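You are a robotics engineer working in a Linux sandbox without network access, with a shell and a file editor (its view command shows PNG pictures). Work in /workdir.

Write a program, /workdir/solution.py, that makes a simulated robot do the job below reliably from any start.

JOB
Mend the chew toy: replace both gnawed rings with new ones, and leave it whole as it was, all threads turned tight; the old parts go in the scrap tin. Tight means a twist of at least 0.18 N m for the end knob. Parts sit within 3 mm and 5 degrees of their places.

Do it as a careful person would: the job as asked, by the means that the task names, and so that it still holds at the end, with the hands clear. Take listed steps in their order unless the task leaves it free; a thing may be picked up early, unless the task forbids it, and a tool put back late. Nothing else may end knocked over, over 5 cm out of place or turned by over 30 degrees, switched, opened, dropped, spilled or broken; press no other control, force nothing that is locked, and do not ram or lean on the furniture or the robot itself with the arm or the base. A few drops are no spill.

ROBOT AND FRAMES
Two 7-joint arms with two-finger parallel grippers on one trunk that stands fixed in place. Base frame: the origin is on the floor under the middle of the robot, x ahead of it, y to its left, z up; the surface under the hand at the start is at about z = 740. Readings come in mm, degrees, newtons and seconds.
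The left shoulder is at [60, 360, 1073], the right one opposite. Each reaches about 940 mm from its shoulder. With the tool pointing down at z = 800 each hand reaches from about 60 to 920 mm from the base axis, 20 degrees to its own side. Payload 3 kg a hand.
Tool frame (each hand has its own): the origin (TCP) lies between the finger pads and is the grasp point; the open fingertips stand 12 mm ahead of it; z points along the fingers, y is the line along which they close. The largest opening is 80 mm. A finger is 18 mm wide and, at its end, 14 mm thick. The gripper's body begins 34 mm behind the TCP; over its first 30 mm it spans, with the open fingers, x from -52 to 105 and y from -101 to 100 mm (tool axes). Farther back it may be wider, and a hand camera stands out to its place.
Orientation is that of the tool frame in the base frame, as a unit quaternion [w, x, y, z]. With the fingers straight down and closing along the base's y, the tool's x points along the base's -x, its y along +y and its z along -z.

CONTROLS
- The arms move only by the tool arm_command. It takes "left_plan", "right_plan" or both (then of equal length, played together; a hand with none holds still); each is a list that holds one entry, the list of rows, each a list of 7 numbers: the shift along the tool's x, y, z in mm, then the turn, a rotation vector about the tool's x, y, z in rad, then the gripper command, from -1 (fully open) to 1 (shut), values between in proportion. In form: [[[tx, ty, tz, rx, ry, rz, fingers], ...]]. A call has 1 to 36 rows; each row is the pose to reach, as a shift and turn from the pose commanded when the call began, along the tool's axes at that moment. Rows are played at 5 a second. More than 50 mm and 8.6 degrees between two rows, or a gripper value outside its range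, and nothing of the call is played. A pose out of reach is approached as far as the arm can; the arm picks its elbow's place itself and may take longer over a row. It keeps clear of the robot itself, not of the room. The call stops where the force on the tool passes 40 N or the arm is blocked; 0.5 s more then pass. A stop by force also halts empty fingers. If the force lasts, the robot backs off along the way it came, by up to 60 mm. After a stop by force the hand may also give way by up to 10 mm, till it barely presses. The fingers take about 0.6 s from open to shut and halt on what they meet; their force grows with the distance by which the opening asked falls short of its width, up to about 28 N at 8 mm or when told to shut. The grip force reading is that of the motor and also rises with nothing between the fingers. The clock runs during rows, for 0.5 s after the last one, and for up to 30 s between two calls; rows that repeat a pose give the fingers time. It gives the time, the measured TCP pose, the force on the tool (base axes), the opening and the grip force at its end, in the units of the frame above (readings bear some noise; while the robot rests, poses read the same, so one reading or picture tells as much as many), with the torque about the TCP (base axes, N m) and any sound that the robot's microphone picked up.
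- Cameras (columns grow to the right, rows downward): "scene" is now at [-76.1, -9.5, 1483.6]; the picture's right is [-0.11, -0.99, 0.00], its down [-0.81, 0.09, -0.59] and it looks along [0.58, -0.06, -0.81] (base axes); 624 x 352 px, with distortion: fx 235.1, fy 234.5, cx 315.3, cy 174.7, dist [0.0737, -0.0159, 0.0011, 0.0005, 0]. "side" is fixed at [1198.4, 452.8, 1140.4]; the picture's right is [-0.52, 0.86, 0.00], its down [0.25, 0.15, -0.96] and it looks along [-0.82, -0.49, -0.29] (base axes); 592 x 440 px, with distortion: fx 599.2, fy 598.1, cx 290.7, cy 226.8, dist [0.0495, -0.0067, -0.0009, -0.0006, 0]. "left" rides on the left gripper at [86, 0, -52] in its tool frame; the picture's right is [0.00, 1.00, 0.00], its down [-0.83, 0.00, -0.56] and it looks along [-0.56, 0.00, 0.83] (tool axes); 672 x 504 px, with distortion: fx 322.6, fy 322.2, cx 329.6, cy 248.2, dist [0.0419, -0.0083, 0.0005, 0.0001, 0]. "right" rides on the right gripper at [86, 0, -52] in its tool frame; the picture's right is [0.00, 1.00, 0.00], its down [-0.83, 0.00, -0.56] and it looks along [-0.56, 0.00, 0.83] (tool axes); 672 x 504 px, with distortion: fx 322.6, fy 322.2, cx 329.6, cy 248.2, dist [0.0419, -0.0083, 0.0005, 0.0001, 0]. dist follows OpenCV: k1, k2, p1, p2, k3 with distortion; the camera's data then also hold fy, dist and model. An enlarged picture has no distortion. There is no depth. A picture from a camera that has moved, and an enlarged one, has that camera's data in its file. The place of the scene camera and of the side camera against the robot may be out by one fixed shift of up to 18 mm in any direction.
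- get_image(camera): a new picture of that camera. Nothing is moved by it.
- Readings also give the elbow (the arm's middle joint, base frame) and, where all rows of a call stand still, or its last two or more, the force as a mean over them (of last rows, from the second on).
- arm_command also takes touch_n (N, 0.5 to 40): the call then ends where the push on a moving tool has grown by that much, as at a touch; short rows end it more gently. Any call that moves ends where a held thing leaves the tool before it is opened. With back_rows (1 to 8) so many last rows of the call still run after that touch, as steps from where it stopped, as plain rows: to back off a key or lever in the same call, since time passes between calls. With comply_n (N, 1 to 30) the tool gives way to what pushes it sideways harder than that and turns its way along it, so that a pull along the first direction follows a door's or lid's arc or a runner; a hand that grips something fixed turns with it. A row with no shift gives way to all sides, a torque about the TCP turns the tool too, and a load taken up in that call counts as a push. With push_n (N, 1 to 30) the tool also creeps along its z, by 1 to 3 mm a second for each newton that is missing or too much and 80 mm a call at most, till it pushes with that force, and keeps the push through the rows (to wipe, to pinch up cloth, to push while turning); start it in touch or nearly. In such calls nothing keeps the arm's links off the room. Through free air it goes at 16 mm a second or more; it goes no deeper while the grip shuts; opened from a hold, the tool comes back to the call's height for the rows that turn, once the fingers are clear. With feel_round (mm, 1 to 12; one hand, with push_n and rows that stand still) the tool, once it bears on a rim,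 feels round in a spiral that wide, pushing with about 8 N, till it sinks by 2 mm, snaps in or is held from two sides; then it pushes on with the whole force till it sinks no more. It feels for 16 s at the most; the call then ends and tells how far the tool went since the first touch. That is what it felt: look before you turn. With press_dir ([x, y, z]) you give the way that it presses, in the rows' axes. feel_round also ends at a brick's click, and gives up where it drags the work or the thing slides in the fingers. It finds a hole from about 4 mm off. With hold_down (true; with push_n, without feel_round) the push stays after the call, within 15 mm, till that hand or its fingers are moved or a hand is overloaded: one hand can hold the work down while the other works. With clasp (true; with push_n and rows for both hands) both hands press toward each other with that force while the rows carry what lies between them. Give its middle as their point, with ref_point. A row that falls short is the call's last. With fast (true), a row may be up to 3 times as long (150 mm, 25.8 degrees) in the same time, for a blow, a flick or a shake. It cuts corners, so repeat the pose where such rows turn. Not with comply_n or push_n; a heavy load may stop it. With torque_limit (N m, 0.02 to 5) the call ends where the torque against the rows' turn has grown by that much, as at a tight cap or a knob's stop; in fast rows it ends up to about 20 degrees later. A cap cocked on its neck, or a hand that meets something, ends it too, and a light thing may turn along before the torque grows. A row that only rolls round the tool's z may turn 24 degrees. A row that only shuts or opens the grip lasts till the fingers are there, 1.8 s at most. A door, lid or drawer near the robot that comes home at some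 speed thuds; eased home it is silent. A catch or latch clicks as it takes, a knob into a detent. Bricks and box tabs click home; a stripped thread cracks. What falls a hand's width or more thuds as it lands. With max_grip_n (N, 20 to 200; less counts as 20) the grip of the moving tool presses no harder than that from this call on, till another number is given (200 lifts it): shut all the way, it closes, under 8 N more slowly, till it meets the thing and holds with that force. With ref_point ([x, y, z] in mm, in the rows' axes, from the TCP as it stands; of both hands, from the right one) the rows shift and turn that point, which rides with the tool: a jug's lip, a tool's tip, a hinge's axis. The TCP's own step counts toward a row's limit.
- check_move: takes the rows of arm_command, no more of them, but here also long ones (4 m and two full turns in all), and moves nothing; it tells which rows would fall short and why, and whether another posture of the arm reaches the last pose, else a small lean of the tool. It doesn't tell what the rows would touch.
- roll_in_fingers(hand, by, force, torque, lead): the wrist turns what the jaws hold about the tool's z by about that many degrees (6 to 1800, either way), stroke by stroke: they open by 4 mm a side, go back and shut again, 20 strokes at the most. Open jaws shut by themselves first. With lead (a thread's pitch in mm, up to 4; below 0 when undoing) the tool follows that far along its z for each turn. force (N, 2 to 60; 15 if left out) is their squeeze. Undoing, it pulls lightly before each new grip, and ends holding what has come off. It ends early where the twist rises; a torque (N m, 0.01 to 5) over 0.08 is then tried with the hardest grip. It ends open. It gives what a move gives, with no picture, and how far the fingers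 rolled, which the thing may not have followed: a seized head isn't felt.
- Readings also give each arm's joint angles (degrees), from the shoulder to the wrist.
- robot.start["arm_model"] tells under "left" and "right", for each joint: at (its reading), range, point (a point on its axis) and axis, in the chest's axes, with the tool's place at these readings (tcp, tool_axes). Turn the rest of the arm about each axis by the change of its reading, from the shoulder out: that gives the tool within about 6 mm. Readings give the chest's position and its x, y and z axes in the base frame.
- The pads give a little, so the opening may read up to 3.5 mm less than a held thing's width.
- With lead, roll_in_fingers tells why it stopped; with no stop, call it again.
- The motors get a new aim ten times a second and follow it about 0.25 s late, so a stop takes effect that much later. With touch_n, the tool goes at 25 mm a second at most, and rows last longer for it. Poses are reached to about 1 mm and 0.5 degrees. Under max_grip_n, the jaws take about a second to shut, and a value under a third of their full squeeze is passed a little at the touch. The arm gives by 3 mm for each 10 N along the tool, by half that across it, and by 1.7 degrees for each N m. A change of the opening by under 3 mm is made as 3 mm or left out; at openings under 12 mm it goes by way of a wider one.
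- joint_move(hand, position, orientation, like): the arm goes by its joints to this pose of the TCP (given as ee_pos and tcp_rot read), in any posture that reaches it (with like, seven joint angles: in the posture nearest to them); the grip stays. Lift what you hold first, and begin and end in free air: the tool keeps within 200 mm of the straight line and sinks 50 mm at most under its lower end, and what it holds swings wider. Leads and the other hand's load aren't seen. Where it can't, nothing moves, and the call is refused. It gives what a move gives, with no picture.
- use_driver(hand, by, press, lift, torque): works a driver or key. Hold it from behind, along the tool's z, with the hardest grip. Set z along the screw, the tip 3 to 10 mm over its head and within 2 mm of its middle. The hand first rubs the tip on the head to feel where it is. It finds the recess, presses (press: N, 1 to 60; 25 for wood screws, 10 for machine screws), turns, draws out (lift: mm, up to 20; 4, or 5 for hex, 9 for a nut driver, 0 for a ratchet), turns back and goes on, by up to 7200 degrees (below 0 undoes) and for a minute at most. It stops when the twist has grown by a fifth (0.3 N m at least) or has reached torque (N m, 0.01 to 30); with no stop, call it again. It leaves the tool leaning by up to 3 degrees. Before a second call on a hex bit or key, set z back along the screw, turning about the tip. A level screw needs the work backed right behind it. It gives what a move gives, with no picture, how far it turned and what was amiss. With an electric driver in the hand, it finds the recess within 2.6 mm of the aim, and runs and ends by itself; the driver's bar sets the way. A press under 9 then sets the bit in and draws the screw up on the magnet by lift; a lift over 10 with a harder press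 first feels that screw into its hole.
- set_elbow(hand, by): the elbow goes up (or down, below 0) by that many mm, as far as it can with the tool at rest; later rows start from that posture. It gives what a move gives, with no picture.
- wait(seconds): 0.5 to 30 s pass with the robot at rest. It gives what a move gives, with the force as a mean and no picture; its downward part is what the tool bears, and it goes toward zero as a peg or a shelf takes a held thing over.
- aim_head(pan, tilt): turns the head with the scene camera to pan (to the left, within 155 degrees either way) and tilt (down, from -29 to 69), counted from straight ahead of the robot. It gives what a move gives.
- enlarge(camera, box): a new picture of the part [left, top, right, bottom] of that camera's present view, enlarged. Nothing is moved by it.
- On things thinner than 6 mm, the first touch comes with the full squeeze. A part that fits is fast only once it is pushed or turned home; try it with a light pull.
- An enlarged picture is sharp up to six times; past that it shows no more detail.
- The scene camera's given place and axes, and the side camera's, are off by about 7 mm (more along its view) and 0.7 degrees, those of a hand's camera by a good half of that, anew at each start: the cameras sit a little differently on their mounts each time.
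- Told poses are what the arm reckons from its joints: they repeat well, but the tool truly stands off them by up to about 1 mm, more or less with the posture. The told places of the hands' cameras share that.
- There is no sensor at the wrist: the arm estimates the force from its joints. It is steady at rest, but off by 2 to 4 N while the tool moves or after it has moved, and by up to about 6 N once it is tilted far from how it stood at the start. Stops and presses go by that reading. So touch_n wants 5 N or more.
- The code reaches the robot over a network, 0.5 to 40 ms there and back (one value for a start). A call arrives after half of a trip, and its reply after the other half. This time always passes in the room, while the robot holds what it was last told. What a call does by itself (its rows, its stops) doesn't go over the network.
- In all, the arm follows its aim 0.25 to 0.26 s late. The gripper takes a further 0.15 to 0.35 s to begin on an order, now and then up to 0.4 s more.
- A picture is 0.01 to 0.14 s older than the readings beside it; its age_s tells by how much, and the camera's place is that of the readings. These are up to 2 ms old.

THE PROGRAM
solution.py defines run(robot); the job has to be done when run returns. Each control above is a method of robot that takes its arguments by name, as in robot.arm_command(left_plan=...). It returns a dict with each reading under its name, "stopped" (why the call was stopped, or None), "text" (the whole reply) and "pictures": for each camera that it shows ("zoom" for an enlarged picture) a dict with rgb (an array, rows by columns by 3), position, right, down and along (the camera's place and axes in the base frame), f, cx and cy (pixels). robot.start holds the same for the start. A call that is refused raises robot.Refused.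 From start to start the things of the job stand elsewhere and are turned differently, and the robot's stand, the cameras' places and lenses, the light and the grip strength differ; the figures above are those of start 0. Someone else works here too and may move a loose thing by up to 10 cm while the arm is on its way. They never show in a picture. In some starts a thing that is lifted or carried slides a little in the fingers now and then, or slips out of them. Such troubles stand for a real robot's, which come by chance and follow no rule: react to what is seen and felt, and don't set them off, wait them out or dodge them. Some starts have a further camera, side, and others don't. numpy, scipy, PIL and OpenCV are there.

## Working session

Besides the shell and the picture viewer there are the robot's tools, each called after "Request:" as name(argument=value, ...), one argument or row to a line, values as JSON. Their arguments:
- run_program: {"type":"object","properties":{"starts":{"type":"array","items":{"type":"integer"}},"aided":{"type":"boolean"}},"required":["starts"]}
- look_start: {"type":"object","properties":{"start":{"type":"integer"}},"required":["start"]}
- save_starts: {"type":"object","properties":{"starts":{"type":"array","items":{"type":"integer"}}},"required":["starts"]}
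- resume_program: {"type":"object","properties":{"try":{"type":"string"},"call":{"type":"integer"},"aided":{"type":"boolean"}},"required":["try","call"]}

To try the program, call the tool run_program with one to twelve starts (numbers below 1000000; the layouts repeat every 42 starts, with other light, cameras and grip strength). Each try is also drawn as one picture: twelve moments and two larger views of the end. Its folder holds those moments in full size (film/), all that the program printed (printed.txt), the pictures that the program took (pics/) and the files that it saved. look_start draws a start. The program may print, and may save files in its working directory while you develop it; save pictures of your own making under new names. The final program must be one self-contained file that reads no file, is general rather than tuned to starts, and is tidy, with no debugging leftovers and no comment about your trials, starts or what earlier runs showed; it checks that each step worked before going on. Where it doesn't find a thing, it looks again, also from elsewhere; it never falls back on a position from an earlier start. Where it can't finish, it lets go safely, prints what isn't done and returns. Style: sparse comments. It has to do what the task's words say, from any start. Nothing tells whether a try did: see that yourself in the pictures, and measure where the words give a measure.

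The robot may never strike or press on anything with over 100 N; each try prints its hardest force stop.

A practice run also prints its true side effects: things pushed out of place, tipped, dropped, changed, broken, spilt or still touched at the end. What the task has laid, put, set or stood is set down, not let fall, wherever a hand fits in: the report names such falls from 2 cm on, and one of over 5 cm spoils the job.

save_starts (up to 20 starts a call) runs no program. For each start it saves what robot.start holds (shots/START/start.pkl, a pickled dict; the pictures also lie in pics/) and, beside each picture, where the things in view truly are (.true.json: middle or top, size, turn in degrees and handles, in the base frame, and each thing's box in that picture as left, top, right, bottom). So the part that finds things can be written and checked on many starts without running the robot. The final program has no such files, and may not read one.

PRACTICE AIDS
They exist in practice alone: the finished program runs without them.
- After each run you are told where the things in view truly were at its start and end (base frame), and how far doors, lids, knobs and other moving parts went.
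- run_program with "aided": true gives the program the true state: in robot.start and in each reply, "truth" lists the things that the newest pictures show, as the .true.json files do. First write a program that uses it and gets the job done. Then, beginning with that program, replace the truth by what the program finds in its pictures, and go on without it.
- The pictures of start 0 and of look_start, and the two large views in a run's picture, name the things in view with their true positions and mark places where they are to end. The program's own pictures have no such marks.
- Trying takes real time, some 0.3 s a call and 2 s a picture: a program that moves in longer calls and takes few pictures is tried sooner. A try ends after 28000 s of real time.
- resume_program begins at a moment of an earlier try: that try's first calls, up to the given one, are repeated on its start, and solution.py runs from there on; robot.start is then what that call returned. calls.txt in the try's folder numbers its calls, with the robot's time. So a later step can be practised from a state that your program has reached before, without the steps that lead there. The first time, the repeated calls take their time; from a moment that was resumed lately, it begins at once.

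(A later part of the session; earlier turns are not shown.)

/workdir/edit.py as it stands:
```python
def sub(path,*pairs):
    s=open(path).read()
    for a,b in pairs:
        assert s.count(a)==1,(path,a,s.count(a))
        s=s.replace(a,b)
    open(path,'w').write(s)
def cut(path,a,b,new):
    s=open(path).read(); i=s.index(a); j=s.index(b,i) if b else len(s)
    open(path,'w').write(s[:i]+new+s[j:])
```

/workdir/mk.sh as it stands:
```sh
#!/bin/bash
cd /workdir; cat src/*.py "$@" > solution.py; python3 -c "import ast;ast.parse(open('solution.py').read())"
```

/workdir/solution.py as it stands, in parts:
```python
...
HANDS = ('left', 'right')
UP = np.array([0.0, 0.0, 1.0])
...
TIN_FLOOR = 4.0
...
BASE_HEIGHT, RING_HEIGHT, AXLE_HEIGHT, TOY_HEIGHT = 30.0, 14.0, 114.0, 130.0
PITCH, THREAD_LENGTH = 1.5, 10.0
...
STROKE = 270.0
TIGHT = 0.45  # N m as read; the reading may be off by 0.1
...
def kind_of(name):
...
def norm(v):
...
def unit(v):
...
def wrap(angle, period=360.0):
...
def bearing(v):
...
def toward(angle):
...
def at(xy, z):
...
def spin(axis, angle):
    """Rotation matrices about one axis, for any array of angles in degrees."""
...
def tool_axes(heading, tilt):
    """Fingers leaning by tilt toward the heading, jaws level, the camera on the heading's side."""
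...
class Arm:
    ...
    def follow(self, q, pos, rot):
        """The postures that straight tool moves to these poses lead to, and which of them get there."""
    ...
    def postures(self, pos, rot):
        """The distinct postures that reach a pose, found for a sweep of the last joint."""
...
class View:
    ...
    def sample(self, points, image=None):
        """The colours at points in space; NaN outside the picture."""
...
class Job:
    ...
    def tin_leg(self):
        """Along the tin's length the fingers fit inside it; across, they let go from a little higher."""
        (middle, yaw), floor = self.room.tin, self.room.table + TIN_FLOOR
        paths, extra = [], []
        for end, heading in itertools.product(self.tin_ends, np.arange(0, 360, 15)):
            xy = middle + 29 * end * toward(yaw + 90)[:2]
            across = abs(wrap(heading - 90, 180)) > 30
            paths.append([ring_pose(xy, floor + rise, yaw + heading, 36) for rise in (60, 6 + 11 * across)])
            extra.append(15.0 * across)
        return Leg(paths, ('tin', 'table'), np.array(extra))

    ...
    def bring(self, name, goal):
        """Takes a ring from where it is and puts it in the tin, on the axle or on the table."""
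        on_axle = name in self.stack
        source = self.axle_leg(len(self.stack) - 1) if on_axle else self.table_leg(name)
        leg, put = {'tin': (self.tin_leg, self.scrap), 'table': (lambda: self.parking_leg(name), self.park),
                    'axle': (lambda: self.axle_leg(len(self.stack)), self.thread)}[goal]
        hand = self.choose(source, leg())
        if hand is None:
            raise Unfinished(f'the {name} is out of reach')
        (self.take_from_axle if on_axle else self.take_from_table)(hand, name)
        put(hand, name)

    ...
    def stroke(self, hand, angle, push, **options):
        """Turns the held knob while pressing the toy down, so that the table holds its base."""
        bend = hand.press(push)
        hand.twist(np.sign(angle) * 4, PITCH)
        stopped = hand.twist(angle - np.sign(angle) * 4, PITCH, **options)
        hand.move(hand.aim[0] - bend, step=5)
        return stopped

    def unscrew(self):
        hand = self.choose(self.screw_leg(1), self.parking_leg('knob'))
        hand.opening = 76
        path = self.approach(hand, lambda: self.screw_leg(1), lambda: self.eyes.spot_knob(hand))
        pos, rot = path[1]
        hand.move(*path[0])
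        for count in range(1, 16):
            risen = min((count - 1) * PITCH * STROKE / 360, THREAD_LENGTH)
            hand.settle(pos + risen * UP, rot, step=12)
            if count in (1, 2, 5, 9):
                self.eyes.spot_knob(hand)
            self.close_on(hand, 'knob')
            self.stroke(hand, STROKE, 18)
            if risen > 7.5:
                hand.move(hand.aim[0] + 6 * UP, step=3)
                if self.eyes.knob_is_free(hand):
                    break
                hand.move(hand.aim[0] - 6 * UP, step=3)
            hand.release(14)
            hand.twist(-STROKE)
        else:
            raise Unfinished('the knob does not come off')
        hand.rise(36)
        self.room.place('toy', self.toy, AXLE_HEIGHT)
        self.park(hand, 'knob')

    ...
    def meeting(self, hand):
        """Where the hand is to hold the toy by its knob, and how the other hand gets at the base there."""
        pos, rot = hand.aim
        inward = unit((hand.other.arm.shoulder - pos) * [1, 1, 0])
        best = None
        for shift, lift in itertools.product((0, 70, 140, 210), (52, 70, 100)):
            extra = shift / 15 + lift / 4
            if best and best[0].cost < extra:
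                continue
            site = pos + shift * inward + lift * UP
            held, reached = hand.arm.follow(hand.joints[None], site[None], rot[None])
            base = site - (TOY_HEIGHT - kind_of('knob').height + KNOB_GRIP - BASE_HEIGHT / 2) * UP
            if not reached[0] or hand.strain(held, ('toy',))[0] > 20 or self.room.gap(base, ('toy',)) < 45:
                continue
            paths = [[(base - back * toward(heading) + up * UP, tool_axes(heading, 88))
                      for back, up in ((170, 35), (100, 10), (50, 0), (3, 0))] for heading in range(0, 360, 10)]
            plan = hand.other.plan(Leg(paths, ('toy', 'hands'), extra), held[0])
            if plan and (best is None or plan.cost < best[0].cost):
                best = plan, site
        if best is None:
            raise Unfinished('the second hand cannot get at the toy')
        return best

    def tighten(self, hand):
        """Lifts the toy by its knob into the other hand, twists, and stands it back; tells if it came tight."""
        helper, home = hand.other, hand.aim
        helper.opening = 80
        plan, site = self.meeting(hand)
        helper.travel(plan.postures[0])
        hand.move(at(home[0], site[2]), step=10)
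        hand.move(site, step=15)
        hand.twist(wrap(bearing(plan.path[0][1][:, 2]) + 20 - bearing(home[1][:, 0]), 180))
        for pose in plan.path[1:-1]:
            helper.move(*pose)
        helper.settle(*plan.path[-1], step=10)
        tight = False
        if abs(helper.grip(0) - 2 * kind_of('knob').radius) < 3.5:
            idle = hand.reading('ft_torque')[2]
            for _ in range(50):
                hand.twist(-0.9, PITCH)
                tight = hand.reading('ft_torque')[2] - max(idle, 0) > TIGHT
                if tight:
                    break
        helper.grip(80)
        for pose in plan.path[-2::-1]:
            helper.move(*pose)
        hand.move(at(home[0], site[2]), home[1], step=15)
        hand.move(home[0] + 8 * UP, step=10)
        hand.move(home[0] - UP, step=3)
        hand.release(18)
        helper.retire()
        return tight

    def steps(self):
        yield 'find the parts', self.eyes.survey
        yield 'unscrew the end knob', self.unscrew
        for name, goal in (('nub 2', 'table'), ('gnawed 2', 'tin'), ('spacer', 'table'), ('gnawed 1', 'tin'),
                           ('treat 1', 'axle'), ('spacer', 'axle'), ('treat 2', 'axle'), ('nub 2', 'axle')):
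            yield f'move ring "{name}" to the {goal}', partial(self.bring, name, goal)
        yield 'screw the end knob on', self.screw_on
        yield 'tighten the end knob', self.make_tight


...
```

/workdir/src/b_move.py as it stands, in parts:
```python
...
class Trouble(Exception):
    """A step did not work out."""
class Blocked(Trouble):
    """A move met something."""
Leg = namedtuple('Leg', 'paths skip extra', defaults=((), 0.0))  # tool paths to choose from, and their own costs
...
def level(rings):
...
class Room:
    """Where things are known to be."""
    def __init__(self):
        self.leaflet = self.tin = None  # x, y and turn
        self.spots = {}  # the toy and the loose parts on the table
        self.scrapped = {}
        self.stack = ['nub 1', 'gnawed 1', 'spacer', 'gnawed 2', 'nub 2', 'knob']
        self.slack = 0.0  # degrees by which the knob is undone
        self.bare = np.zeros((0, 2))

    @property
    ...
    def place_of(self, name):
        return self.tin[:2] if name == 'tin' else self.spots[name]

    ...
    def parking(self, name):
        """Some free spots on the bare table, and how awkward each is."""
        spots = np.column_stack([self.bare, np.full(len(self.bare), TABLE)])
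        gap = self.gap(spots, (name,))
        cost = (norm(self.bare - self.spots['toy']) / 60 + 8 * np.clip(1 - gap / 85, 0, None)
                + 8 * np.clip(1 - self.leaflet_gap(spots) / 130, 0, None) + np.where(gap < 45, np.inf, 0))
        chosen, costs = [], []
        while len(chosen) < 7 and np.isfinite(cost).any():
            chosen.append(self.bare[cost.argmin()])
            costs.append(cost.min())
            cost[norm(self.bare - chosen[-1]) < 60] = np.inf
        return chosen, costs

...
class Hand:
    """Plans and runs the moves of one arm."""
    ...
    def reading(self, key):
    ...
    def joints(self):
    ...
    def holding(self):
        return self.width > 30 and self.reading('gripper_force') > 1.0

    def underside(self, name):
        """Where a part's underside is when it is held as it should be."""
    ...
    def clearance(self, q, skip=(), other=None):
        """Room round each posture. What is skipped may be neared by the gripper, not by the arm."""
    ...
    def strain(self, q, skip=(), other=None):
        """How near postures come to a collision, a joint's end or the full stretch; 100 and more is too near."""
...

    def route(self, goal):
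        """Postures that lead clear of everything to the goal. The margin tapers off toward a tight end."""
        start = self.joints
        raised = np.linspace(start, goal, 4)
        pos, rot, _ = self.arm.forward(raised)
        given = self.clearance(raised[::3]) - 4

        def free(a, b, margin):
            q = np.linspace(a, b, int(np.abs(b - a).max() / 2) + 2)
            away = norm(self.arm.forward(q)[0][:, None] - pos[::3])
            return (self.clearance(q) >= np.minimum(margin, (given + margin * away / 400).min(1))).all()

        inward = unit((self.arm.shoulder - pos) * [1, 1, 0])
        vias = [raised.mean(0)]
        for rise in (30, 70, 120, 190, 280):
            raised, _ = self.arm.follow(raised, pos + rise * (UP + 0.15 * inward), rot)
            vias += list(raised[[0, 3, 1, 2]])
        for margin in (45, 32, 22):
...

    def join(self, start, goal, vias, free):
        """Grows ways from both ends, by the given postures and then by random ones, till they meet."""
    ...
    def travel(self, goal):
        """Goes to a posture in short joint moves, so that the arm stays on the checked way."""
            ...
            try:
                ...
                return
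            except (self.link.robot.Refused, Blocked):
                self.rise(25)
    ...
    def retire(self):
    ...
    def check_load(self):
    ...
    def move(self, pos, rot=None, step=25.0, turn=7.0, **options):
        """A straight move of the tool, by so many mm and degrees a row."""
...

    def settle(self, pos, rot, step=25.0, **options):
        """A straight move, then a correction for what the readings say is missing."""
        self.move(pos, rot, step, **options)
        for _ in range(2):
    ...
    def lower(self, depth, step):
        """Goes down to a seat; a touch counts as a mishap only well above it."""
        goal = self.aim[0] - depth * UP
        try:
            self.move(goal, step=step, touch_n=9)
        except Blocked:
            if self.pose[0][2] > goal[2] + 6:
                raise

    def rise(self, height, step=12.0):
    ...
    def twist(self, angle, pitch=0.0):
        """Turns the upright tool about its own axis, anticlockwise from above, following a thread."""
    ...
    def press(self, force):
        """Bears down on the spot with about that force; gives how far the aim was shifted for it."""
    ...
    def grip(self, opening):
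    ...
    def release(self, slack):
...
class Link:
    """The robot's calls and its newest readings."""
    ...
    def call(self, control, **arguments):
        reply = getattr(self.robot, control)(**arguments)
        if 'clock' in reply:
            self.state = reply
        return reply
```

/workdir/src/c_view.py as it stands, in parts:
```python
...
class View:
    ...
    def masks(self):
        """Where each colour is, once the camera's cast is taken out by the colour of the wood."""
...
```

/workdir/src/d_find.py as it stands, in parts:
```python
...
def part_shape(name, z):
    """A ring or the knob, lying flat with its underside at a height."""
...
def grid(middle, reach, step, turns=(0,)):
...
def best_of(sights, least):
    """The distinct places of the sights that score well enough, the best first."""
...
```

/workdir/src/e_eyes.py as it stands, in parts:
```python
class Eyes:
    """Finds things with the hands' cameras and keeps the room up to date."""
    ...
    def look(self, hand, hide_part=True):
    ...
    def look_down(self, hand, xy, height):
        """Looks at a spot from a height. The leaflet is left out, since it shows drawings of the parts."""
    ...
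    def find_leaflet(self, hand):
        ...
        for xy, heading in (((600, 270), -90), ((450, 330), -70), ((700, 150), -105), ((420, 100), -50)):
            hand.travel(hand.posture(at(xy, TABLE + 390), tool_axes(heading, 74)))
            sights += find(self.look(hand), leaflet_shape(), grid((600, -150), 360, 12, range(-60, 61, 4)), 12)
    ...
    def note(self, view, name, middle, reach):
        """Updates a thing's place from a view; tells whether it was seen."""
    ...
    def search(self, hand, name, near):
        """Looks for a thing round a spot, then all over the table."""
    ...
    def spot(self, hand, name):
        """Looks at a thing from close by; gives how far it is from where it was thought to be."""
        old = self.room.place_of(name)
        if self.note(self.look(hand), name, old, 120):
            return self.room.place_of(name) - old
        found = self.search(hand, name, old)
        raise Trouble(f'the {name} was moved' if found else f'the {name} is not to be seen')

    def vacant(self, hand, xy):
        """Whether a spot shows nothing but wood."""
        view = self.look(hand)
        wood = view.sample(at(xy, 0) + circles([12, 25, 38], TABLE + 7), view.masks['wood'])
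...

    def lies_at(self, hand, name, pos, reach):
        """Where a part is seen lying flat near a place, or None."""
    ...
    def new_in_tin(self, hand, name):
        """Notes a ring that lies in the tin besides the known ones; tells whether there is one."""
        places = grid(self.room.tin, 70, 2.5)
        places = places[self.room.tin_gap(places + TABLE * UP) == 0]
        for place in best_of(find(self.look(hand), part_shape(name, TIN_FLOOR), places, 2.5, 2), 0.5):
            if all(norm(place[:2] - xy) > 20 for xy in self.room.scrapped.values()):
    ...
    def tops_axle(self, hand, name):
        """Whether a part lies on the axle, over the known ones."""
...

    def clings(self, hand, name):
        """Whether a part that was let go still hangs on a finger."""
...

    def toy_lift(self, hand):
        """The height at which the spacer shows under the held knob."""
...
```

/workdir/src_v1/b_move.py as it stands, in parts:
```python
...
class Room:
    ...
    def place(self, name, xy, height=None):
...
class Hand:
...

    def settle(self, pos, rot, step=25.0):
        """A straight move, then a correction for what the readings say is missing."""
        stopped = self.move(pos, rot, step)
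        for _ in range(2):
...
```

```bash
cd /workdir && cat > src/f_job.py <<'EOF'


# ---------------------------------------------------------------- ways to things

def grip_path(name, xy, heading, tilt, stations, lean=0.0):
    """Tool poses for a held part; a station tells how far short of the spot its underside is, and how high."""
    hold = spin(UP, heading) @ spin([0, 1, 0], lean) @ kind_of(name).hold
    return [(at(xy, z) - short * toward(heading) - hold, tool_axes(heading, tilt - lean)) for short, z in stations]


def table_leg(room, name, tilt):
    stations = (0, TABLE + 50), (0, TABLE)
    return Leg([grip_path(name, room.spots[name], heading, tilt, stations) for heading in range(0, 360, 10)],
               (name, 'table'))


def parking_leg(room, name, tilt):
    spots, costs = room.parking(name)
    headings, stations = range(0, 360, 30), ((55, TABLE + 50), (0, TABLE + 50), (0, TABLE))
    return Leg([grip_path(name, xy, heading, tilt, stations) for xy in spots for heading in headings],
               (name, 'table'), np.repeat(costs, len(headings)))


def axle_leg(room, name, tilt):
    if name == 'knob':
        return screw_leg(room, 1 if name in room.stack else -1)
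    high, rings = TABLE + AXLE_HEIGHT + 14, len(room.stack) - (name in room.stack)
    stations = (55, high), (0, high), (0, level(rings))
    return Leg([grip_path(name, room.spots['toy'], heading, tilt, stations) for heading in range(0, 360, 10)], ('toy',))


def screw_leg(room, way):
    """Down to the knob and through one stroke."""
    paths = []
    for heading in range(0, 360, 12):
        paths.append(grip_path('knob', room.spots['toy'], heading, 0, [(45, level(5) + 50), (0, level(5) + 50)]))
        for turn in np.linspace(0, STROKE, 7):
            paths[-1] += grip_path('knob', room.spots['toy'], heading + way * turn, 0, [(0, level(5))])
    return Leg(paths, ('toy',))


def tin_leg(room, name, tilt):
    """Along the tin's length the fingers fit inside it; across, they let go from a little higher."""
    ends = [room.tin[:2] + side * 29 * toward(room.tin[2] + 90)[:2] for side in (1, -1)]
    for taken in room.scrapped.values():
        ends = [max(ends, key=lambda xy: norm(xy - taken))]
    paths, extra = [], []
    for xy, turn in itertools.product(ends, range(0, 360, 15)):
        heading, across, high = room.tin[2] + turn, abs(wrap(turn - 90, 180)) > 30, TIN_FLOOR + 65
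        paths.append(grip_path(name, room.tin, heading, tilt, [(100, high), (50, high)], 12)
                     + grip_path(name, xy, heading, tilt, [(0, high), (0, TIN_FLOOR + 6 + 11 * across)], 12))
        extra.append(15.0 * across)
    return Leg(paths, ('tin', 'table'), np.array(extra))


def meeting(hand):
    """Where a hand is to hold the toy by its knob, and the other hand's way to the base there."""
    pos, rot = hand.aim
    inward = unit((hand.other.arm.shoulder - pos) * [1, 1, 0])
    best = None
    for shift, lift in itertools.product((0, 70, 140, 210), (52, 70, 100)):
        extra = shift / 15 + lift / 4
        if best and best[1].cost < extra:
            continue
        site = pos + shift * inward + lift * UP
        held, reached = hand.arm.follow(hand.joints[None], site[None], rot[None])
        base = at(site, TABLE + lift + BASE_HEIGHT / 2)
        if not reached[0] or hand.strain(held, ('toy',))[0] > 20 or hand.room.gap(base, ('toy',)) < 45:
            continue
        paths = [[(base - back * toward(heading) + up * UP, tool_axes(heading, 88))
                  for back, up in ((170, 35), (100, 10), (50, 0), (3, 0))] for heading in range(0, 360, 10)]
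        plan = hand.other.plan(Leg(paths, ('toy', 'hands'), extra), held[0])
        if plan and (best is None or plan.cost < best[1].cost):
            best = site, plan
    if best is None:
        raise Trouble('the second hand cannot get at the toy')
    return best


# ---------------------------------------------------------------- the job

class Job:
    """Each step tells whether it is done, and picks up from the known state when it is run again."""

    def __init__(self, robot):
        self.link, self.room = Link(robot), Room()
        self.hands = [Hand(self.link, self.room, name) for name in HANDS]
        self.hands[0].other, self.hands[1].other = self.hands[::-1]
        self.hand = self.hands[0]
        self.eyes = Eyes(self.link, self.room)

    def steps(self):
        yield 'find the parts', self.survey
        for name, goal in (('knob', 'table'), ('nub 2', 'table'), ('gnawed 2', 'tin'), ('spacer', 'table'),
                           ('gnawed 1', 'tin'), ('treat 1', 'axle'), ('spacer', 'axle'), ('treat 2', 'axle'),
                           ('nub 2', 'axle')):
            yield f'move {name} to the {goal}', partial(self.bring, name, goal)
        yield 'screw the knob on tight', lambda: self.bring('knob', 'axle') and self.screw_down() and self.make_tight()

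    def persist(self, step):
        reason = 'it does not take'
        for _ in range(ATTEMPTS):
            try:
                if step():
                    return
            except Trouble as trouble:
                reason = str(trouble)
                self.back_off()
        raise Trouble(reason)

    def back_off(self):
        """Takes the hand up into free air, with its part if that is a loose one."""
        hand = self.hand
        for _ in range(2):
            with suppress(Trouble):
                if hand.part in self.room.stack:
                    hand.release(14)
                at_toy = 'toy' in self.room.spots and norm(hand.aim[0][:2] - self.room.spots['toy']) < 70
                missing = TABLE + (165 if at_toy else 65) - hand.aim[0][2]
                if missing > 3:
                    hand.rise(missing, step=8)
                if hand.part is None:
                    hand.grip(76)
                return

    def withdraw(self):
        """Sets down what is still held and takes both hands away."""
        with suppress(Trouble):
            self.persist(lambda: self.hand.part is None or self.park(self.hand.part))
        for hand in (self.hand, self.hand.other):
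            with suppress(Trouble):
                hand.retire()

    def survey(self):
        for hand, side in zip(self.hands, (1, -1)):
            hand.rest = hand.reach(np.array([380, side * 450, TABLE + 410]), tool_axes(180, 0))
            self.eyes.look(hand)
        self.hand.other.retire()
        self.eyes.look(self.hand.other)
        return self.eyes.survey(self.hand)

    def choose(self, *legs, right_cost=3.0):
        """Takes the hand for which these legs are easiest and sends the other away; tells whether one will do."""
        costs = []
        for hand, cost in zip(self.hands, (0.0, right_cost)):
            for leg in legs:
                plan = hand.plan(leg, hand.other.rest) if np.isfinite(cost) else None
                cost += plan.cost if plan else np.inf
            costs.append(cost + 2.0 * hand.resting)
        if np.isinf(costs).all():
            return False
        self.hand = self.hands[np.argmin(costs)]
        self.hand.other.retire()
        return True

    def approach(self, leg, thing=None):
        """Goes to the start of a leg and gives its path, shifted to where the thing is seen from there."""
        plan = self.hand.plan(leg)
        if plan is None:
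            raise Trouble(f'the {thing or "table"} is out of reach')
        self.hand.travel(plan.postures[0])
        shift = at(self.eyes.spot(self.hand, thing), 0) if thing else 0
        return [(pos + shift, rot) for pos, rot in plan.path]

    # ------------------------------------------------------------ moving parts

    def holder_of(self, name):
        holders = {'axle': self.room.stack, 'table': self.room.spots, 'tin': self.room.scrapped, 'hand': [self.hand.part]}
        return next((holder for holder, names in holders.items() if name in names), None)

    def bring(self, name, goal):
        """Takes a part to its goal, or to a free spot from where another grip or hand gets it there."""
        leg, put = {'table': (parking_leg, self.park), 'tin': (tin_leg, self.scrap),
                    'axle': (axle_leg, self.start_knob if name == 'knob' else self.thread)}[goal]
        if self.holder_of(name) is None:
            self.recover(name)
        if self.holder_of(name) not in (goal, 'hand'):
            self.take(name, leg)
        if self.holder_of(name) == 'hand':
            tilt = kind_of(name).tilt
            direct = self.hand.tilt == tilt and self.hand.plan(leg(self.room, name, tilt))
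            (put if direct else self.park)(name)
        return self.holder_of(name) == goal

    def recover(self, name):
        """Finds a part that got away: on the table, on the axle or in the tin."""
        room, hand, tilt = self.room, self.hand, kind_of(name).tilt
        near = hand.pose[0][:2]
        if self.eyes.note(self.eyes.look(hand), name, near, 120):
            return
        if norm(near - room.spots['toy']) < 90:
            self.choose(axle_leg(room, name, tilt))
            self.approach(axle_leg(room, name, tilt))
            if self.eyes.tops_axle(self.hand, name):
                room.stack.append(name)
                return
        if name.startswith('gnawed') and self.eyes.new_in_tin(self.eyes.look_down(self.hand, room.tin, 250), name):
            return
        if not self.eyes.search(self.hand, name, near):
            self.eyes.look_down(self.hand, room.spots['toy'], 340)
            raise Trouble(f'{name} is not to be seen')

    def take(self, name, goal_leg):
        room, kind, on_axle = self.room, kind_of(name), name in self.room.stack
        source = axle_leg if on_axle else table_leg
        ways = [(kind.tilt, goal_leg)] + [(tilt, parking_leg) for tilt in [kind.tilt] + [24.0, 0.0] * (not on_axle)]
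        for hand in self.hands:
            hand.opening = 2 * kind.radius + 18
        for tilt, leg in ways:
            if self.choose(source(room, name, tilt), leg(room, name, tilt)):
                self.hand.tilt = tilt
                path = self.approach(source(room, name, tilt), 'toy' if on_axle else name)
                return (self.pick_up if not on_axle else self.unscrew if name == 'knob' else self.pull_off)(name, path)
        raise Trouble(f'{name} is out of reach')

    def close_on(self, name):
        kind = kind_of(name)
        width = self.hand.grip(kind.squeeze)
        if not self.hand.holding or abs(width - 2 * kind.radius) > 4.5:
            self.hand.grip(2 * kind.radius + 18)
            raise Trouble(f'the fingers missed {name}')
        self.hand.part = name

    def pick_up(self, name, path):
        above, down = path
        self.hand.move(*above)
        self.hand.settle(*down, step=12)
        self.close_on(name)
        del self.room.spots[name]
        self.hand.move(*above, step=10)

    def pull_off(self, name, path):
        hand, (aside, above, down) = self.hand, path
        hand.move(*above)
        hand.settle(*down, step=12)
        self.close_on(name)
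        self.room.stack.pop()
        hand.rise(above[0][2] - down[0][2], step=6)
        hand.move(*aside, step=15)

    def set_down(self, path):
        self.hand.move(*path[-2])
        self.hand.move(path[-1][0] + 10 * UP, step=14)
        self.hand.move(path[-1][0] + 0.7 * UP, step=4)

    def park(self, name):
        room, hand = self.room, self.hand
        path = self.approach(parking_leg(room, name, hand.tilt))
        xy = (path[-1][0] + hand.underside(name) - hand.pose[0])[:2]
        if not self.eyes.vacant(hand, xy):
            room.avoided.append(xy)
            return False
        self.set_down(path)
        if name == 'knob':
            self.leave_knob()
        else:
            hand.release(14)
        hand.move(*path[-2], step=15)
        return self.eyes.note(self.eyes.look(hand), name, xy, 30)

    def scrap(self, name):
        hand = self.hand
        path = self.approach(tin_leg(self.room, name, hand.tilt), 'tin')
        self.set_down(path)
        hand.release(8)
        hand.move(*path[-2], step=15)
        self.eyes.new_in_tin(self.eyes.look(hand), name)

    def thread(self, name):
        """Slides the held ring down the axle. One that sits badly in the fingers is put down for a new grip."""
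        hand = self.hand
        aside, above, down = self.approach(axle_leg(self.room, name, hand.tilt), 'toy')
        off = self.eyes.ring_offset(hand)
        if off is None:
            return self.park(name)
        hand.settle(above[0] - off, above[1], step=15)
        seated = hand.lower(above[0][2] - down[0][2] - 1, step=5)
        if seated:
            hand.release(14)
        hand.rise(above[0][2] - hand.aim[0][2], step=12 if seated else 6)
        hand.move(*aside)
        if not seated:
            return self.park(name)
        if self.eyes.tops_axle(hand, name):
            self.room.stack.append(name)

    # ------------------------------------------------------------ the knob

    def seize_knob(self, pos, rot):
        self.hand.settle(pos + (self.room.knob_level - level(5)) * UP, rot, step=12)
        self.close_on('knob')

    def leave_knob(self):
        """Lets go of the knob. If it hangs on a pad, it is rocked off against what it stands on."""
        hand, (pos, rot) = self.hand, self.hand.aim
        for lean in (15, -15, 20, -20, 0):
            hand.release(14)
            if not self.eyes.knob_clings(hand):
                return
            hand.move(pos + 8 * UP, rot @ spin([0, 1, 0], lean), step=3)
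            hand.move(pos - 12 * UP, step=1.5)
            hand.move(pos, rot, step=3)
            self.close_on('knob')
        raise Trouble('the knob hangs on a finger')

    def stroke(self, angle):
        """Turns the held knob while pressing the toy down, so that the table holds its base."""
        hand = self.hand
        bend = hand.press(min(0.55 * hand.reading('gripper_force'), 18))
        hand.twist(np.sign(angle) * 4, PITCH)
        hand.twist(angle - np.sign(angle) * 4, PITCH)
        self.room.slack += angle
        hand.move(hand.aim[0] - bend, step=5)

    def knob_lifts_off(self):
        """Lifts the knob a little; if the toy comes along, it is set back."""
        before = self.eyes.spacer_height(self.hand)
        self.hand.rise(7, step=3)
        if self.eyes.spacer_height(self.hand) - before < 2.5:
            return True
        self.hand.rise(-7, step=3)
        return False

    def unscrew(self, name, path):
        hand, room = self.hand, self.room
        hand.move(*path[1])
        while room.slack < 2.5 * THREAD_TURN:
            self.seize_knob(*path[2])
            self.stroke(STROKE)
            if room.slack > THREAD_TURN and self.knob_lifts_off():
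                room.stack.remove(name)
                room.slack = THREAD_TURN
                hand.rise(33, step=8)
                return
            hand.release(14)
            hand.twist(-STROKE)
        raise Trouble('the knob does not come off')

    def start_knob(self, name):
        """Sets the knob on the axle and turns it till the thread takes."""
        hand, room = self.hand, self.room
        path = self.approach(screw_leg(room, -1), 'toy')
        hand.move(*path[1])
        hand.settle(path[2][0] + 26 * UP, path[2][1])
        if hand.lower(16, step=3):
            for _ in range(2):
                room.slack = THREAD_TURN
                self.stroke(-STROKE)
                if not self.knob_lifts_off():
                    room.stack.append(name)
                    self.leave_knob()
                    break
                hand.twist(STROKE)
                hand.rise(-7, step=3)
        hand.move(path[1][0], step=8)
        if hand.part:
            self.park(name)
        else:
            hand.twist(STROKE)

    def screw_down(self):
        hand, room = self.hand, self.room
        if room.slack <= 0:
            return True
        path = self.approach(screw_leg(room, -1), 'toy')
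        hand.move(*path[1])
        while room.slack > 0:
            angle = min(room.slack, STROKE)
            self.seize_knob(*path[2])
            self.stroke(-angle)
            if room.slack > 0:
                hand.release(14)
            else:
                self.leave_knob()
            hand.twist(angle)
        hand.move(*path[1], step=12)
        gap = self.eyes.knob_gap(hand)
        room.slack = 360 * gap / PITCH if gap > 4 else 0
        return room.slack == 0

    def make_tight(self):
        """The table can't hold the base against the last twist, so the toy is lifted into the other hand for it."""
        self.choose(screw_leg(self.room, -1), right_cost=-50)
        hand, helper = self.hand, self.hand.other
        hand.opening, helper.opening = 76, 80
        path = self.approach(screw_leg(self.room, -1), 'toy')
        hand.move(*path[1])
        hand.twist(-STROKE / 2)
        self.seize_knob(*path[5])
        (pos, rot), (site, plan) = hand.aim, meeting(hand)
        helper.travel(plan.postures[0])
        hand.move(at(pos, site[2]), step=8)
        hand.move(site, step=15)
        turn = wrap(bearing(plan.path[0][1][:, 2]) + 20 - hand.heading, 180)
        hand.twist(turn)
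        tight = False
        with suppress(Blocked):
            tight = self.twist_against(helper, plan.path)
        with suppress(Blocked):
            helper.grip(80)
            for pose in plan.path[-2::-1]:
                helper.move(*pose)
        hand.twist(tight * OVERRUN - turn)
        hand.move(at(pos, site[2]), step=15)
        hand.move(pos + 10 * UP, step=10)
        hand.move(pos - UP, step=3)
        self.leave_knob()
        hand.rise(50)
        helper.retire()
        self.room.slack = 0 if tight else 2 * STROKE
        return self.eyes.note(self.eyes.look(hand), 'toy', pos, 30) and tight

    def twist_against(self, helper, path):
        hand = self.hand
        for pose in path[1:-1]:
            helper.move(*pose)
            hand.check_load()
        helper.settle(*path[-1], step=10)
        if abs(helper.grip(0) - 2 * kind_of('knob').radius) > 3.5:
            raise Blocked('the second hand missed the base')
        idle = max(hand.reading('ft_torque')[2], 0)
        for _ in range(45):
            hand.twist(-0.9, PITCH)
            if hand.reading('ft_torque')[2] - idle > TIGHT:
                return True
        return False


def run(robot):
    job = Job(robot)
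    steps = list(job.steps())
    try:
        while steps:
            job.persist(steps[0][1])
            del steps[0]
        print('The chew toy is mended.')
    except Trouble as trouble:
        print(f'Not done, since {trouble}:', '; '.join(what for what, _ in steps))
    job.withdraw()
EOF
python3 - <<'EOF'
from edit import *
sub('src/e_eyes.py',("hand.posture(","hand.reach("),
("""        old = self.room.place_of(name)
        if self.note(self.look(hand), name, old, 120):
            return self.room.place_of(name) - old
        found = self.search(hand, name, old)
        raise Trouble(f'the {name} was moved' if found else f'the {name} is not to be seen')
""","""        old = self.room.place_of(name)
        if self.note(self.look(hand), name, old, 120):
            change = self.room.place_of(name) - old
            if norm(change) < 13:
                return change[:2]
        elif not self.search(hand, name, old):
            raise Trouble(f'the {name} is not to be seen')
        raise Trouble(f'the {name} does not stay put')
"""),("def toy_lift","def spacer_height"))
cut('src/e_eyes.py',"    def lies_at","        places = grid(self.room.tin",'''    def ring_offset(self, hand):
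        """How far the held ring is from its place in the fingers; None if it is askew."""
        pos = hand.underside(hand.part)
        places = best_of(find(self.look(hand, False), part_shape(hand.part, pos[2]), grid(pos, 12, 1.5), 1.5), 0.7)
        return at(places[0] - pos, 0) if places else None

    def new_in_tin(self, view, name):
        """Notes a ring that lies in the tin besides the known ones; tells whether there is one."""
''')
sub('src/e_eyes.py',("find(self.look(hand), part_shape(name, TIN_FLOOR)","find(view, part_shape(name, TIN_FLOOR)"))
cut('src/e_eyes.py',"    def clings","    def spacer_height",'''    def knob_clings(self, hand):
        """Whether the knob has gone along with one of the opened fingers."""
        view, (pos, rot), aside = self.look(hand), hand.pose, np.arange(-40, 41.0)
        teal = np.nan_to_num(view.sample(pos + rot @ [20, 0, 8] + np.outer(aside, rot[:, 1]), view.masks['knob']))
        return abs(teal @ aside) > 4 * teal.sum()

    def knob_gap(self, hand):
        """How far the knob stands above its seat, judged by how it shifts between two views."""
        places, shape = [], part_shape('knob', level(5))
        for back in (0, 70):
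            hand.move(hand.aim[0] - back * toward(hand.heading))
            view = self.look(hand)
            places += best_of(find(view, shape, grid(self.room.spots['toy'], 30, 3), 3), 0.4)
        if len(places) < 2:
            raise Trouble('the knob does not show on the toy')
        self.room.spots['toy'] = places[1][:2]
        return (places[1] - places[0])[:2] @ toward(hand.heading)[:2] * (view.position[2] - level(5) - 16) / back

''')
sub('src/b_move.py',("return self.tin[:2] if name == 'tin' else self.spots[name]","return self.tin if name == 'tin' else at(self.spots[name], 0)"),
("        self.bare = np.zeros((0, 2))\n","        self.bare, self.avoided = np.zeros((0, 2)), []\n"),
("        chosen, costs = [], []\n","        cost += sum(40.0 * (norm(self.bare - xy) < 70) for xy in self.avoided)\n        chosen, costs = [], []\n"),
("    def route(self, goal):",'''    def reach(self, pos, rot):
        plan = self.plan(Leg([[(pos, rot)]]))
        if plan is None:
            raise Trouble(f'the {self.name} arm has no room')
        return plan.postures[0]

    def route(self, goal):'''),
("except (self.link.robot.Refused, Blocked):","except Blocked:"),
('''        """Goes down to a seat; a touch counts as a mishap only well above it."""
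        goal = self.aim[0] - depth * UP
        try:
            self.move(goal, step=step, touch_n=9)
        except Blocked:
            if self.pose[0][2] > goal[2] + 6:
                raise
''','''        """Goes down till it touches; tells whether that was about the whole way."""
        goal = self.aim[0] - depth * UP
        with suppress(Blocked):
            self.move(goal, step=step, touch_n=9)
        return self.pose[0][2] < goal[2] + step
'''),
("def settle(self, pos, rot, step=25.0, **options)","def settle(self, pos, rot, step=25.0)"),("self.move(pos, rot, step, **options)","self.move(pos, rot, step)"),
("""        reply = getattr(self.robot, control)(**arguments)
""","""        try:
            reply = getattr(self.robot, control)(**arguments)
        except self.robot.Refused as refusal:
            raise Blocked(str(refusal)) from refusal
"""))
EOF
cat > ex/dbg.py <<'EOF'


import os, json, time, traceback
np.set_printoptions(precision=1, suppress=True, linewidth=220)
_LOG=open('log.txt','w') if 'runs' in os.getcwd() else None
START=int(os.getcwd().split('start')[-1]) if _LOG else -1
D=dict(n=0,truth=[],looks=[],t=0)
def log(*a): print(D['n'],*a,file=_LOG,flush=True)
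def hook(cls,name,after=None,before=None):
    f=getattr(cls,name)
    def g(self,*a,**k):
        if before: before(self,*a,**k)
        try: r=f(self,*a,**k)
        except Trouble as e:
            if not getattr(e,'told',0): e.told=1; log('!! TROUBLE in',name,':',e,'<',' '.join(x.name for x in traceback.extract_tb(e.__traceback__) if x.name!='g'))
            raise
        if after: after(self,r,*a,**k)
        return r
    setattr(cls,name,g)
def _called(self,r,control,**k):
    D['n']+=1; D['t']=r.get('clock',D['t'])
    if r.get('truth') and control=='get_image': D['truth']=[t for t in r['truth'] if 'centre' in t]
    extra=[l for l in r['text'].split('\n') if not l.startswith(('clock','left_','right_','chest','head','left joints','right joints','taken','stops so far','hardest press','stopped in')) and 'times; it' not in l]
    if extra or r['stopped']: log('!  #',control,'|',r['stopped'],'|',extra)
    if control=='joint_move':
        d=np.abs(np.array(r[k['hand']+'_joint angles'])-k['like']).max()
        if d>6: log('!  posture off by',round(d),np.array(k['like']),r[k['hand']+'_joint angles'])
hook(Link,'call',_called)
def _looked(self,v,hand,*a):
    p,R=hand.pose; who=[x.name for x in traceback.extract_stack() if x.name not in('g','_looked','<lambda>','<genexpr>')]
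    D['looks'].append(dict(n=D['n'],label=who[-1],up=who[-2],hand=hand.name,pos=p.tolist(),rot=R.tolist(),width=hand.width,lens=np.median(self.lenses[hand.name] or [np.zeros(6)],0).tolist(),part=hand.part,stack=list(self.room.stack),truth=[{k:t[k] for k in ('name','centre','yaw','tilt') if k in t} for t in D['truth']]))
    if _LOG: json.dump(D['looks'],open('looks.json','w'))
hook(Eyes,'look',_looked)
def tr(*names): return ' | '.join(f"{t['name'][:6]} {[int(v) for v in t['centre']]} y{int(t['yaw'])} t{t['tilt']}" for t in D['truth'] if any(n in t['name'] for n in names))
def true_of(name): return tr({'toy':'axle'}.get(name,name.split()[0]))
_find=find
def find(view,shape,places,step,count=1):
    S=_find(view,shape,places,step,count); D['scores']=' '.join(f'{s.score:.2f}' for s in S); return S
hook(Eyes,'note',lambda s,r,view,name,mid,reach:log('   note' if r else '!  note',name,r,D['scores'],s.room.place_of(name) if r else '',true_of(name)))
hook(Eyes,'sights',lambda s,r,view,name,mid,reach,count=1:reach>300 and log('   sights',name,[(f'{x.score:.2f}',x.place.round().tolist()) for x in r]))
hook(Eyes,'find_leaflet',lambda s,r,h:log('   leaflet',D['scores'],s.room.leaflet))
def _surveyed(s,r,h):
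    log('   survey',s.room.spots,s.room.tin,len(s.room.bare))
    if _LOG: np.save('bare.npy',s.room.bare)
hook(Eyes,'survey',_surveyed)
hook(Eyes,'vacant',lambda s,r,h,xy:log('   vacant' if r else '!  vacant',r,xy))
hook(Eyes,'ring_offset',lambda s,r,h:log('   held',r,D['scores'],h.underside(h.part),true_of(h.part)))
hook(Eyes,'new_in_tin',lambda s,r,v,n:log('   in tin' if r else '!  in tin',r,D['scores'],s.room.scrapped,tr('gnawed')))
hook(Eyes,'tops_axle',lambda s,r,h,n:log('   tops' if r else '!  tops',n,r,D['scores'],tr('axle'),true_of(n)))
hook(Eyes,'knob_clings',lambda s,r,h:log('!  clings' if r else '   clings',r))
hook(Eyes,'knob_gap',lambda s,r,h:log('   gap',round(r,1),D['scores'],tr('axle','knob')))
hook(Eyes,'spacer_height',lambda s,r,h:log('   band',round(r,1),h.pose[0],tr('axle','knob')))
hook(Hand,'twist',lambda s,r,angle,pitch=0:pitch and abs(angle)!=4 and log('      twist',round(angle,1),'T',s.link.state[s.name+'_ft_torque'][2],'F',s.reading('contact_force'),'p',s.pose[0],'aim',s.aim[0]))
hook(Job,'close_on',lambda s,r,n:n!='knob' and log('      grip',s.hand.name,n,s.hand.width,s.hand.reading('gripper_force')))
hook(Job,'approach',lambda s,r,*a:log('      at',s.hand.name,s.hand.pose[0],'heading',round(s.hand.heading),'clear',s.hand.clearance(s.hand.joints[None],a[0].skip)))
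hook(Job,'bring',None,lambda s,n,g:log('== bring',n,g,'t',D['t']))
for _n in ('survey','screw_down','make_tight','recover','back_off','withdraw'):
    hook(Job,_n,None,lambda s,*a,_n=_n:log('==',_n,*a,'t',D['t'],s.hand.pose[0],s.hand.width))
EOF
./mk.sh ex/dbg.py; python3 -m pyflakes solution.py 2>&1 | head; awk 'length>120' src/*.py | wc -l
```

```text
python3.13: No module named pyflakes
2
```

Request:
run_program(
  starts=[5],
  aided=true,
)

```text
start 5: the program ran to its end; ended at 541 s after 430 calls; force stops 0; side effects: none; picture: runs/031_start5/film.png
truly, at the start (base frame, mm): chew toy axle middle [544.0, 116.0, 797.0], turned -170.0 degrees; nub ring middle [544.0, 116.0, 777.0], turned -170.0 degrees; new treat ring middle [717.0, 61.0, 747.0], turned -61.0 degrees; spacer ring middle [544.0, 116.0, 805.0], turned -170.0 degrees; new treat ring middle [873.0, 77.0, 747.0], turned 33.0 degrees; nub ring middle [544.0, 116.0, 833.0], turned -170.0 degrees; end knob middle [544.0, 116.0, 855.0], turned -170.0 degrees; gnawed ring middle [544.0, 116.0, 791.0], turned -170.0 degrees; gnawed ring middle [544.0, 116.0, 819.0], turned -170.0 degrees; scrap top [316.0, 66.0, 744.0], turned -177.0 degrees; leaflet middle [477.0, -162.0, 873.0], turned 177.0 degrees; scrap tin middle [316.0, 66.0, 751.0], turned -177.0 degrees
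truly, at the end (base frame, mm): chew toy axle middle [547.0, 117.0, 797.0], turned -149.0 degrees; nub ring middle [547.0, 117.0, 777.0], turned -149.0 degrees; new treat ring middle [547.0, 117.0, 791.0], turned -117.0 degrees; spacer ring middle [547.0, 117.0, 805.0], turned -130.0 degrees; new treat ring middle [547.0, 117.0, 819.0], turned 114.0 degrees; nub ring middle [547.0, 117.0, 833.0], turned -139.0 degrees; end knob middle [686.0, 208.0, 755.0], turned 24.0 degrees; gnawed ring middle [317.0, 94.0, 751.0], turned -167.0 degrees; gnawed ring middle [318.0, 36.0, 751.0], turned -128.0 degrees; scrap top [316.0, 66.0, 744.0], turned -177.0 degrees
Not done, since the toy is not to be seen: screw the knob on tight
```

```bash
cd /workdir && grep -v "twist" runs/031_start5/log.txt | cut -c1-190 | head -110
```

```text
0 == survey t 0 [ 485.9  303.1 1051.7] 80.0
7 !  posture off by 7 [-16.    5.5   4.7 118.2  70.1  90.   54.8] [-9.2, 5.5, -2.3, 118.1, 70.4, 90.6, 54.8]
8    leaflet 0.91 [479.6 -69.5  -3.5]
10    sights toy [('1.00', [545.0, 116.0, -0.0])]
10    sights tin [('1.00', [319.0, 67.0, 3.0])]
10    sights treat [('1.00', [718.0, 60.0, 0.0]), ('0.39', [859.0, 77.0, 0.0])]
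12    sights toy [('1.00', [544.0, 115.0, 0.0])]
12    sights tin [('0.77', [342.0, 66.0, 3.0])]
12    sights treat [('1.00', [717.0, 61.0, -0.0]), ('0.61', [874.0, 76.0, 0.0])]
14    sights toy [('1.00', [545.0, 116.0, -0.0])]
14    sights tin [('0.80', [319.0, 66.0, 3.0])]
14    sights treat [('0.99', [716.0, 61.0, -0.0]), ('0.00', [877.0, 76.0, 0.0])]
16    sights toy [('1.00', [546.0, 116.0, 0.0])]
16    sights tin [('0.98', [319.0, 67.0, 3.0])]
16    sights treat []
22    sights toy [('0.99', [542.0, 113.0, 0.0])]
22    sights tin [('0.52', [644.0, -190.0, -3.0])]
22    sights treat [('1.00', [872.0, 74.0, 0.0]), ('1.00', [714.0, 58.0, 0.0])]
22    survey {'toy': array([546.4, 116.5]), 'treat 1': array([718.1,  60.3]), 'treat 2': array([872. ,  74.1])} [318.7  67.    2.7] 1833
22 == bring knob table t 29.1
25    note toy True 1.00 [544.7 115.1   0. ] chew t [544, 116, 797] y-170 t0
25       at left [505.2 135.1 906.9] heading -24 clear [162.4]
126    band 810.2 [545.  114.6 866.7] chew t [546, 115, 797] y-149 t0 | end kn [545, 115, 866] y101 t0
128    band 811.2 [544.7 114.8 873.5] chew t [546, 115, 797] y-149 t0 | end kn [545, 115, 873] y101 t0
131       at left [626.5 281.2 806.8] heading -90 clear [71.1]
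132    vacant True [626.4 226.5]
137    clings False
139    note knob True 1.00 [626.7 228.1   0. ] end kn [627, 228, 755] y126 t0
139 == bring nub 2 table t 179.9
143    note toy True 1.00 [546.  114.8   0. ] chew t [546, 115, 797] y-149 t0
143       at left [573.6 165.4 884.4] heading -120 clear [115.9]
147       grip left nub 2 53.1 21.8
148 !  # arm_command | stopped in row 6 (left hand): the held thing left the tool; the commanded pose is now the measured one | []
148 !! TROUBLE in bring : the part left the fingers < bring take pull_off rise move play check_load
148 == back_off t 191.8 [547.7 117.  872.8] 48.9
150 == bring nub 2 table t 194.7
150 == recover nub 2 t 194.7 [547.5 117.2 904.7] 76.0
151 !  note nub 2 False 0.46 0.31  nub ri [546, 115, 777] y-149 t0 | nub ri [546, 115, 833] y-149 t0
153       at left [574.5 165.  884. ] heading -120 clear [115.6]
154    tops nub 2 True 1.00 chew t [546, 115, 797] y-149 t0 nub ri [546, 115, 777] y-149 t0 | nub ri [546, 115, 833] y-149 t0
156    note toy True 1.00 [546.5 115.1   0. ] chew t [546, 115, 797] y-149 t0
156       at left [574.5 164.7 884.1] heading -120 clear [115.]
159       grip left nub 2 53.1 21.4
162       at left [435.  266.7 805.7] heading -120 clear [92.6]
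163    vacant True [406.4 216.5]
169 !  note nub 2 False 0.72  nub ri [546, 115, 777] y-149 t0 | nub ri [406, 216, 747] y-149 t0
169 == bring nub 2 table t 217.0
169 == recover nub 2 t 217.0 [407.8 218.9 805.8] 67.2
170 !  note nub 2 False 0.72  nub ri [546, 115, 777] y-149 t0 | nub ri [406, 216, 747] y-149 t0
172 !  note nub 2 False 0.61  nub ri [546, 115, 777] y-149 t0 | nub ri [406, 216, 747] y-149 t0
174    sights nub 2 [('0.99', [406.0, 214.0, -0.0])]
174    note nub 2 True 0.99 [406.1 214.4   0. ] nub ri [546, 115, 777] y-149 t0 | nub ri [406, 216, 747] y-149 t0
174 == bring gnawed 2 tin t 220.9
176    note toy True 1.00 [546.4 115.3   0. ] chew t [546, 115, 797] y-149 t0
176       at left [590.7 152.4 884.2] heading -140 clear [114.4]
181       grip left gnawed 2 43.0 6.6
188    note tin True 0.83 [316.8  66.1   3.1] scrap  [316, 66, 751] y-177 t0
188       at left [363.7 155.9 825.7] heading -118 clear [59.3]
194    in tin True 0.99 0.34 {'gnawed 2': array([317.6,  35.3])} gnawed [545, 115, 791] y-149 t0 | gnawed [318, 36, 751] y-128 t0
194 == bring spacer table t 247.5
198    note toy True 1.00 [545.  115.5   0. ] chew t [545, 115, 797] y-149 t0
198       at left [546.8 173.  884. ] heading -90 clear [118.1]
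203       grip left spacer 53.3 21.7
206       at left [487.7 277.3 806.1] heading -60 clear [65.8]
207    vacant True [516.4 226.5]
213    note spacer True 1.00 [516.5 225.3   0. ] spacer [517, 226, 747] y-119 t0
213 == bring gnawed 1 tin t 272.0
216    note toy True 1.00 [545.3 115.6   0. ] chew t [545, 115, 797] y-149 t0
216       at left [554.8 172.7 884.2] heading -100 clear [117.8]
219       grip left gnawed 1 43.0 6.4
225    note tin True 0.83 [318.9  66.3   6.4] scrap  [316, 66, 751] y-177 t0
225       at left [361.5 155.1 825.7] heading -117 clear [60.6]
231    in tin True 0.99 0.99 {'gnawed 2': array([321.5,  35.6]), 'gnawed 1': array([316.5,  93.9])} gnawed [317, 94, 751] y-167 t0 | gnawed [318, 36, 751] y-128 t0
231 == bring treat 1 axle t 296.3
236    note treat 1 True 1.00 [716.4  59.7   0. ] new tr [717, 61, 747] y-61 t0 | new tr [873, 77, 747] y33 t0
236       at left [718.   62.9 806. ] heading -90 clear [49.3]
239       grip left treat 1 43.5 8.9
242 !  note toy False 0.71  chew t [545, 115, 797] y-149 t0
244    note toy True 0.99 [544.7 114.3   0. ] chew t [545, 115, 797] y-149 t0
244 !! TROUBLE in approach : the toy does not stay put < approach spot
244 == back_off t 313.2 [595.3 144.  997.8] 43.3
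244 == bring treat 1 axle t 313.2
246 !  note toy False 0.59  chew t [545, 115, 797] y-149 t0
248    note toy True 1.00 [544.7 114.5   0. ] chew t [545, 115, 797] y-149 t0
248 !! TROUBLE in approach : the toy does not stay put < approach spot
248 == back_off t 316.8 [594.2 143.1 997.3] 43.3
248 == bring treat 1 axle t 316.8
250 !  note toy False 0.31  chew t [545, 115, 797] y-149 t0
252    note toy True 1.00 [544.7 113.7   0. ] chew t [545, 115, 797] y-149 t0
252 !! TROUBLE in approach : the toy does not stay put < approach spot
252 == back_off t 320.5 [594.7 143.6 997.4] 43.3
252 == bring treat 1 axle t 320.5
254 !  note toy False 0.31  chew t [545, 115, 797] y-149 t0
256    note toy True 1.00 [544.9 113.8   0. ] chew t [545, 115, 797] y-149 t0
256 !! TROUBLE in approach : the toy does not stay put < approach spot
256 == back_off t 324.2 [594.4 142.8 997.2] 43.3
256 == bring treat 1 axle t 324.2
258    note toy True 0.82 [546.7 114.6   0. ] chew t [545, 115, 797] y-149 t0
258       at left [589.3 150.5 884.4] heading -140 clear [115.2]
259    held [0.4 0.6 0. ] 0.88 [587.  148.6 868.2] new tr [588, 151, 874] y-116 t0 | new tr [873, 77, 747] y33 t0
267    tops treat 1 True 1.00 chew t [547, 116, 797] y-149 t0 new tr [547, 116, 791] y-117 t0 | new tr [873, 77, 747] y33 t0
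267 == bring spacer axle t 337.3
271    note spacer True 1.00 0.21 [516.6 226.2   0. ] spacer [517, 226, 747] y-119 t0
271       at left [516.3 228.5 806.3] heading -80 clear [50.7]
274       grip left spacer 51.2 10.5
277    note toy True 0.99 [546.1 115.6   0. ] chew t [547, 116, 797] y-149 t0
277       at left [546.8 172.3 884.1] heading -90 clear [115.6]
278    held [-0.2 -1.9  0. ] 0.91 [546.8 169.3 867.9] spacer [547, 169, 876] y-129 t0
284    tops spacer True 1.00 chew t [547, 117, 797] y-149 t0 spacer [546, 117, 805] y-130 t0
284 == bring treat 2 axle t 359.7
```

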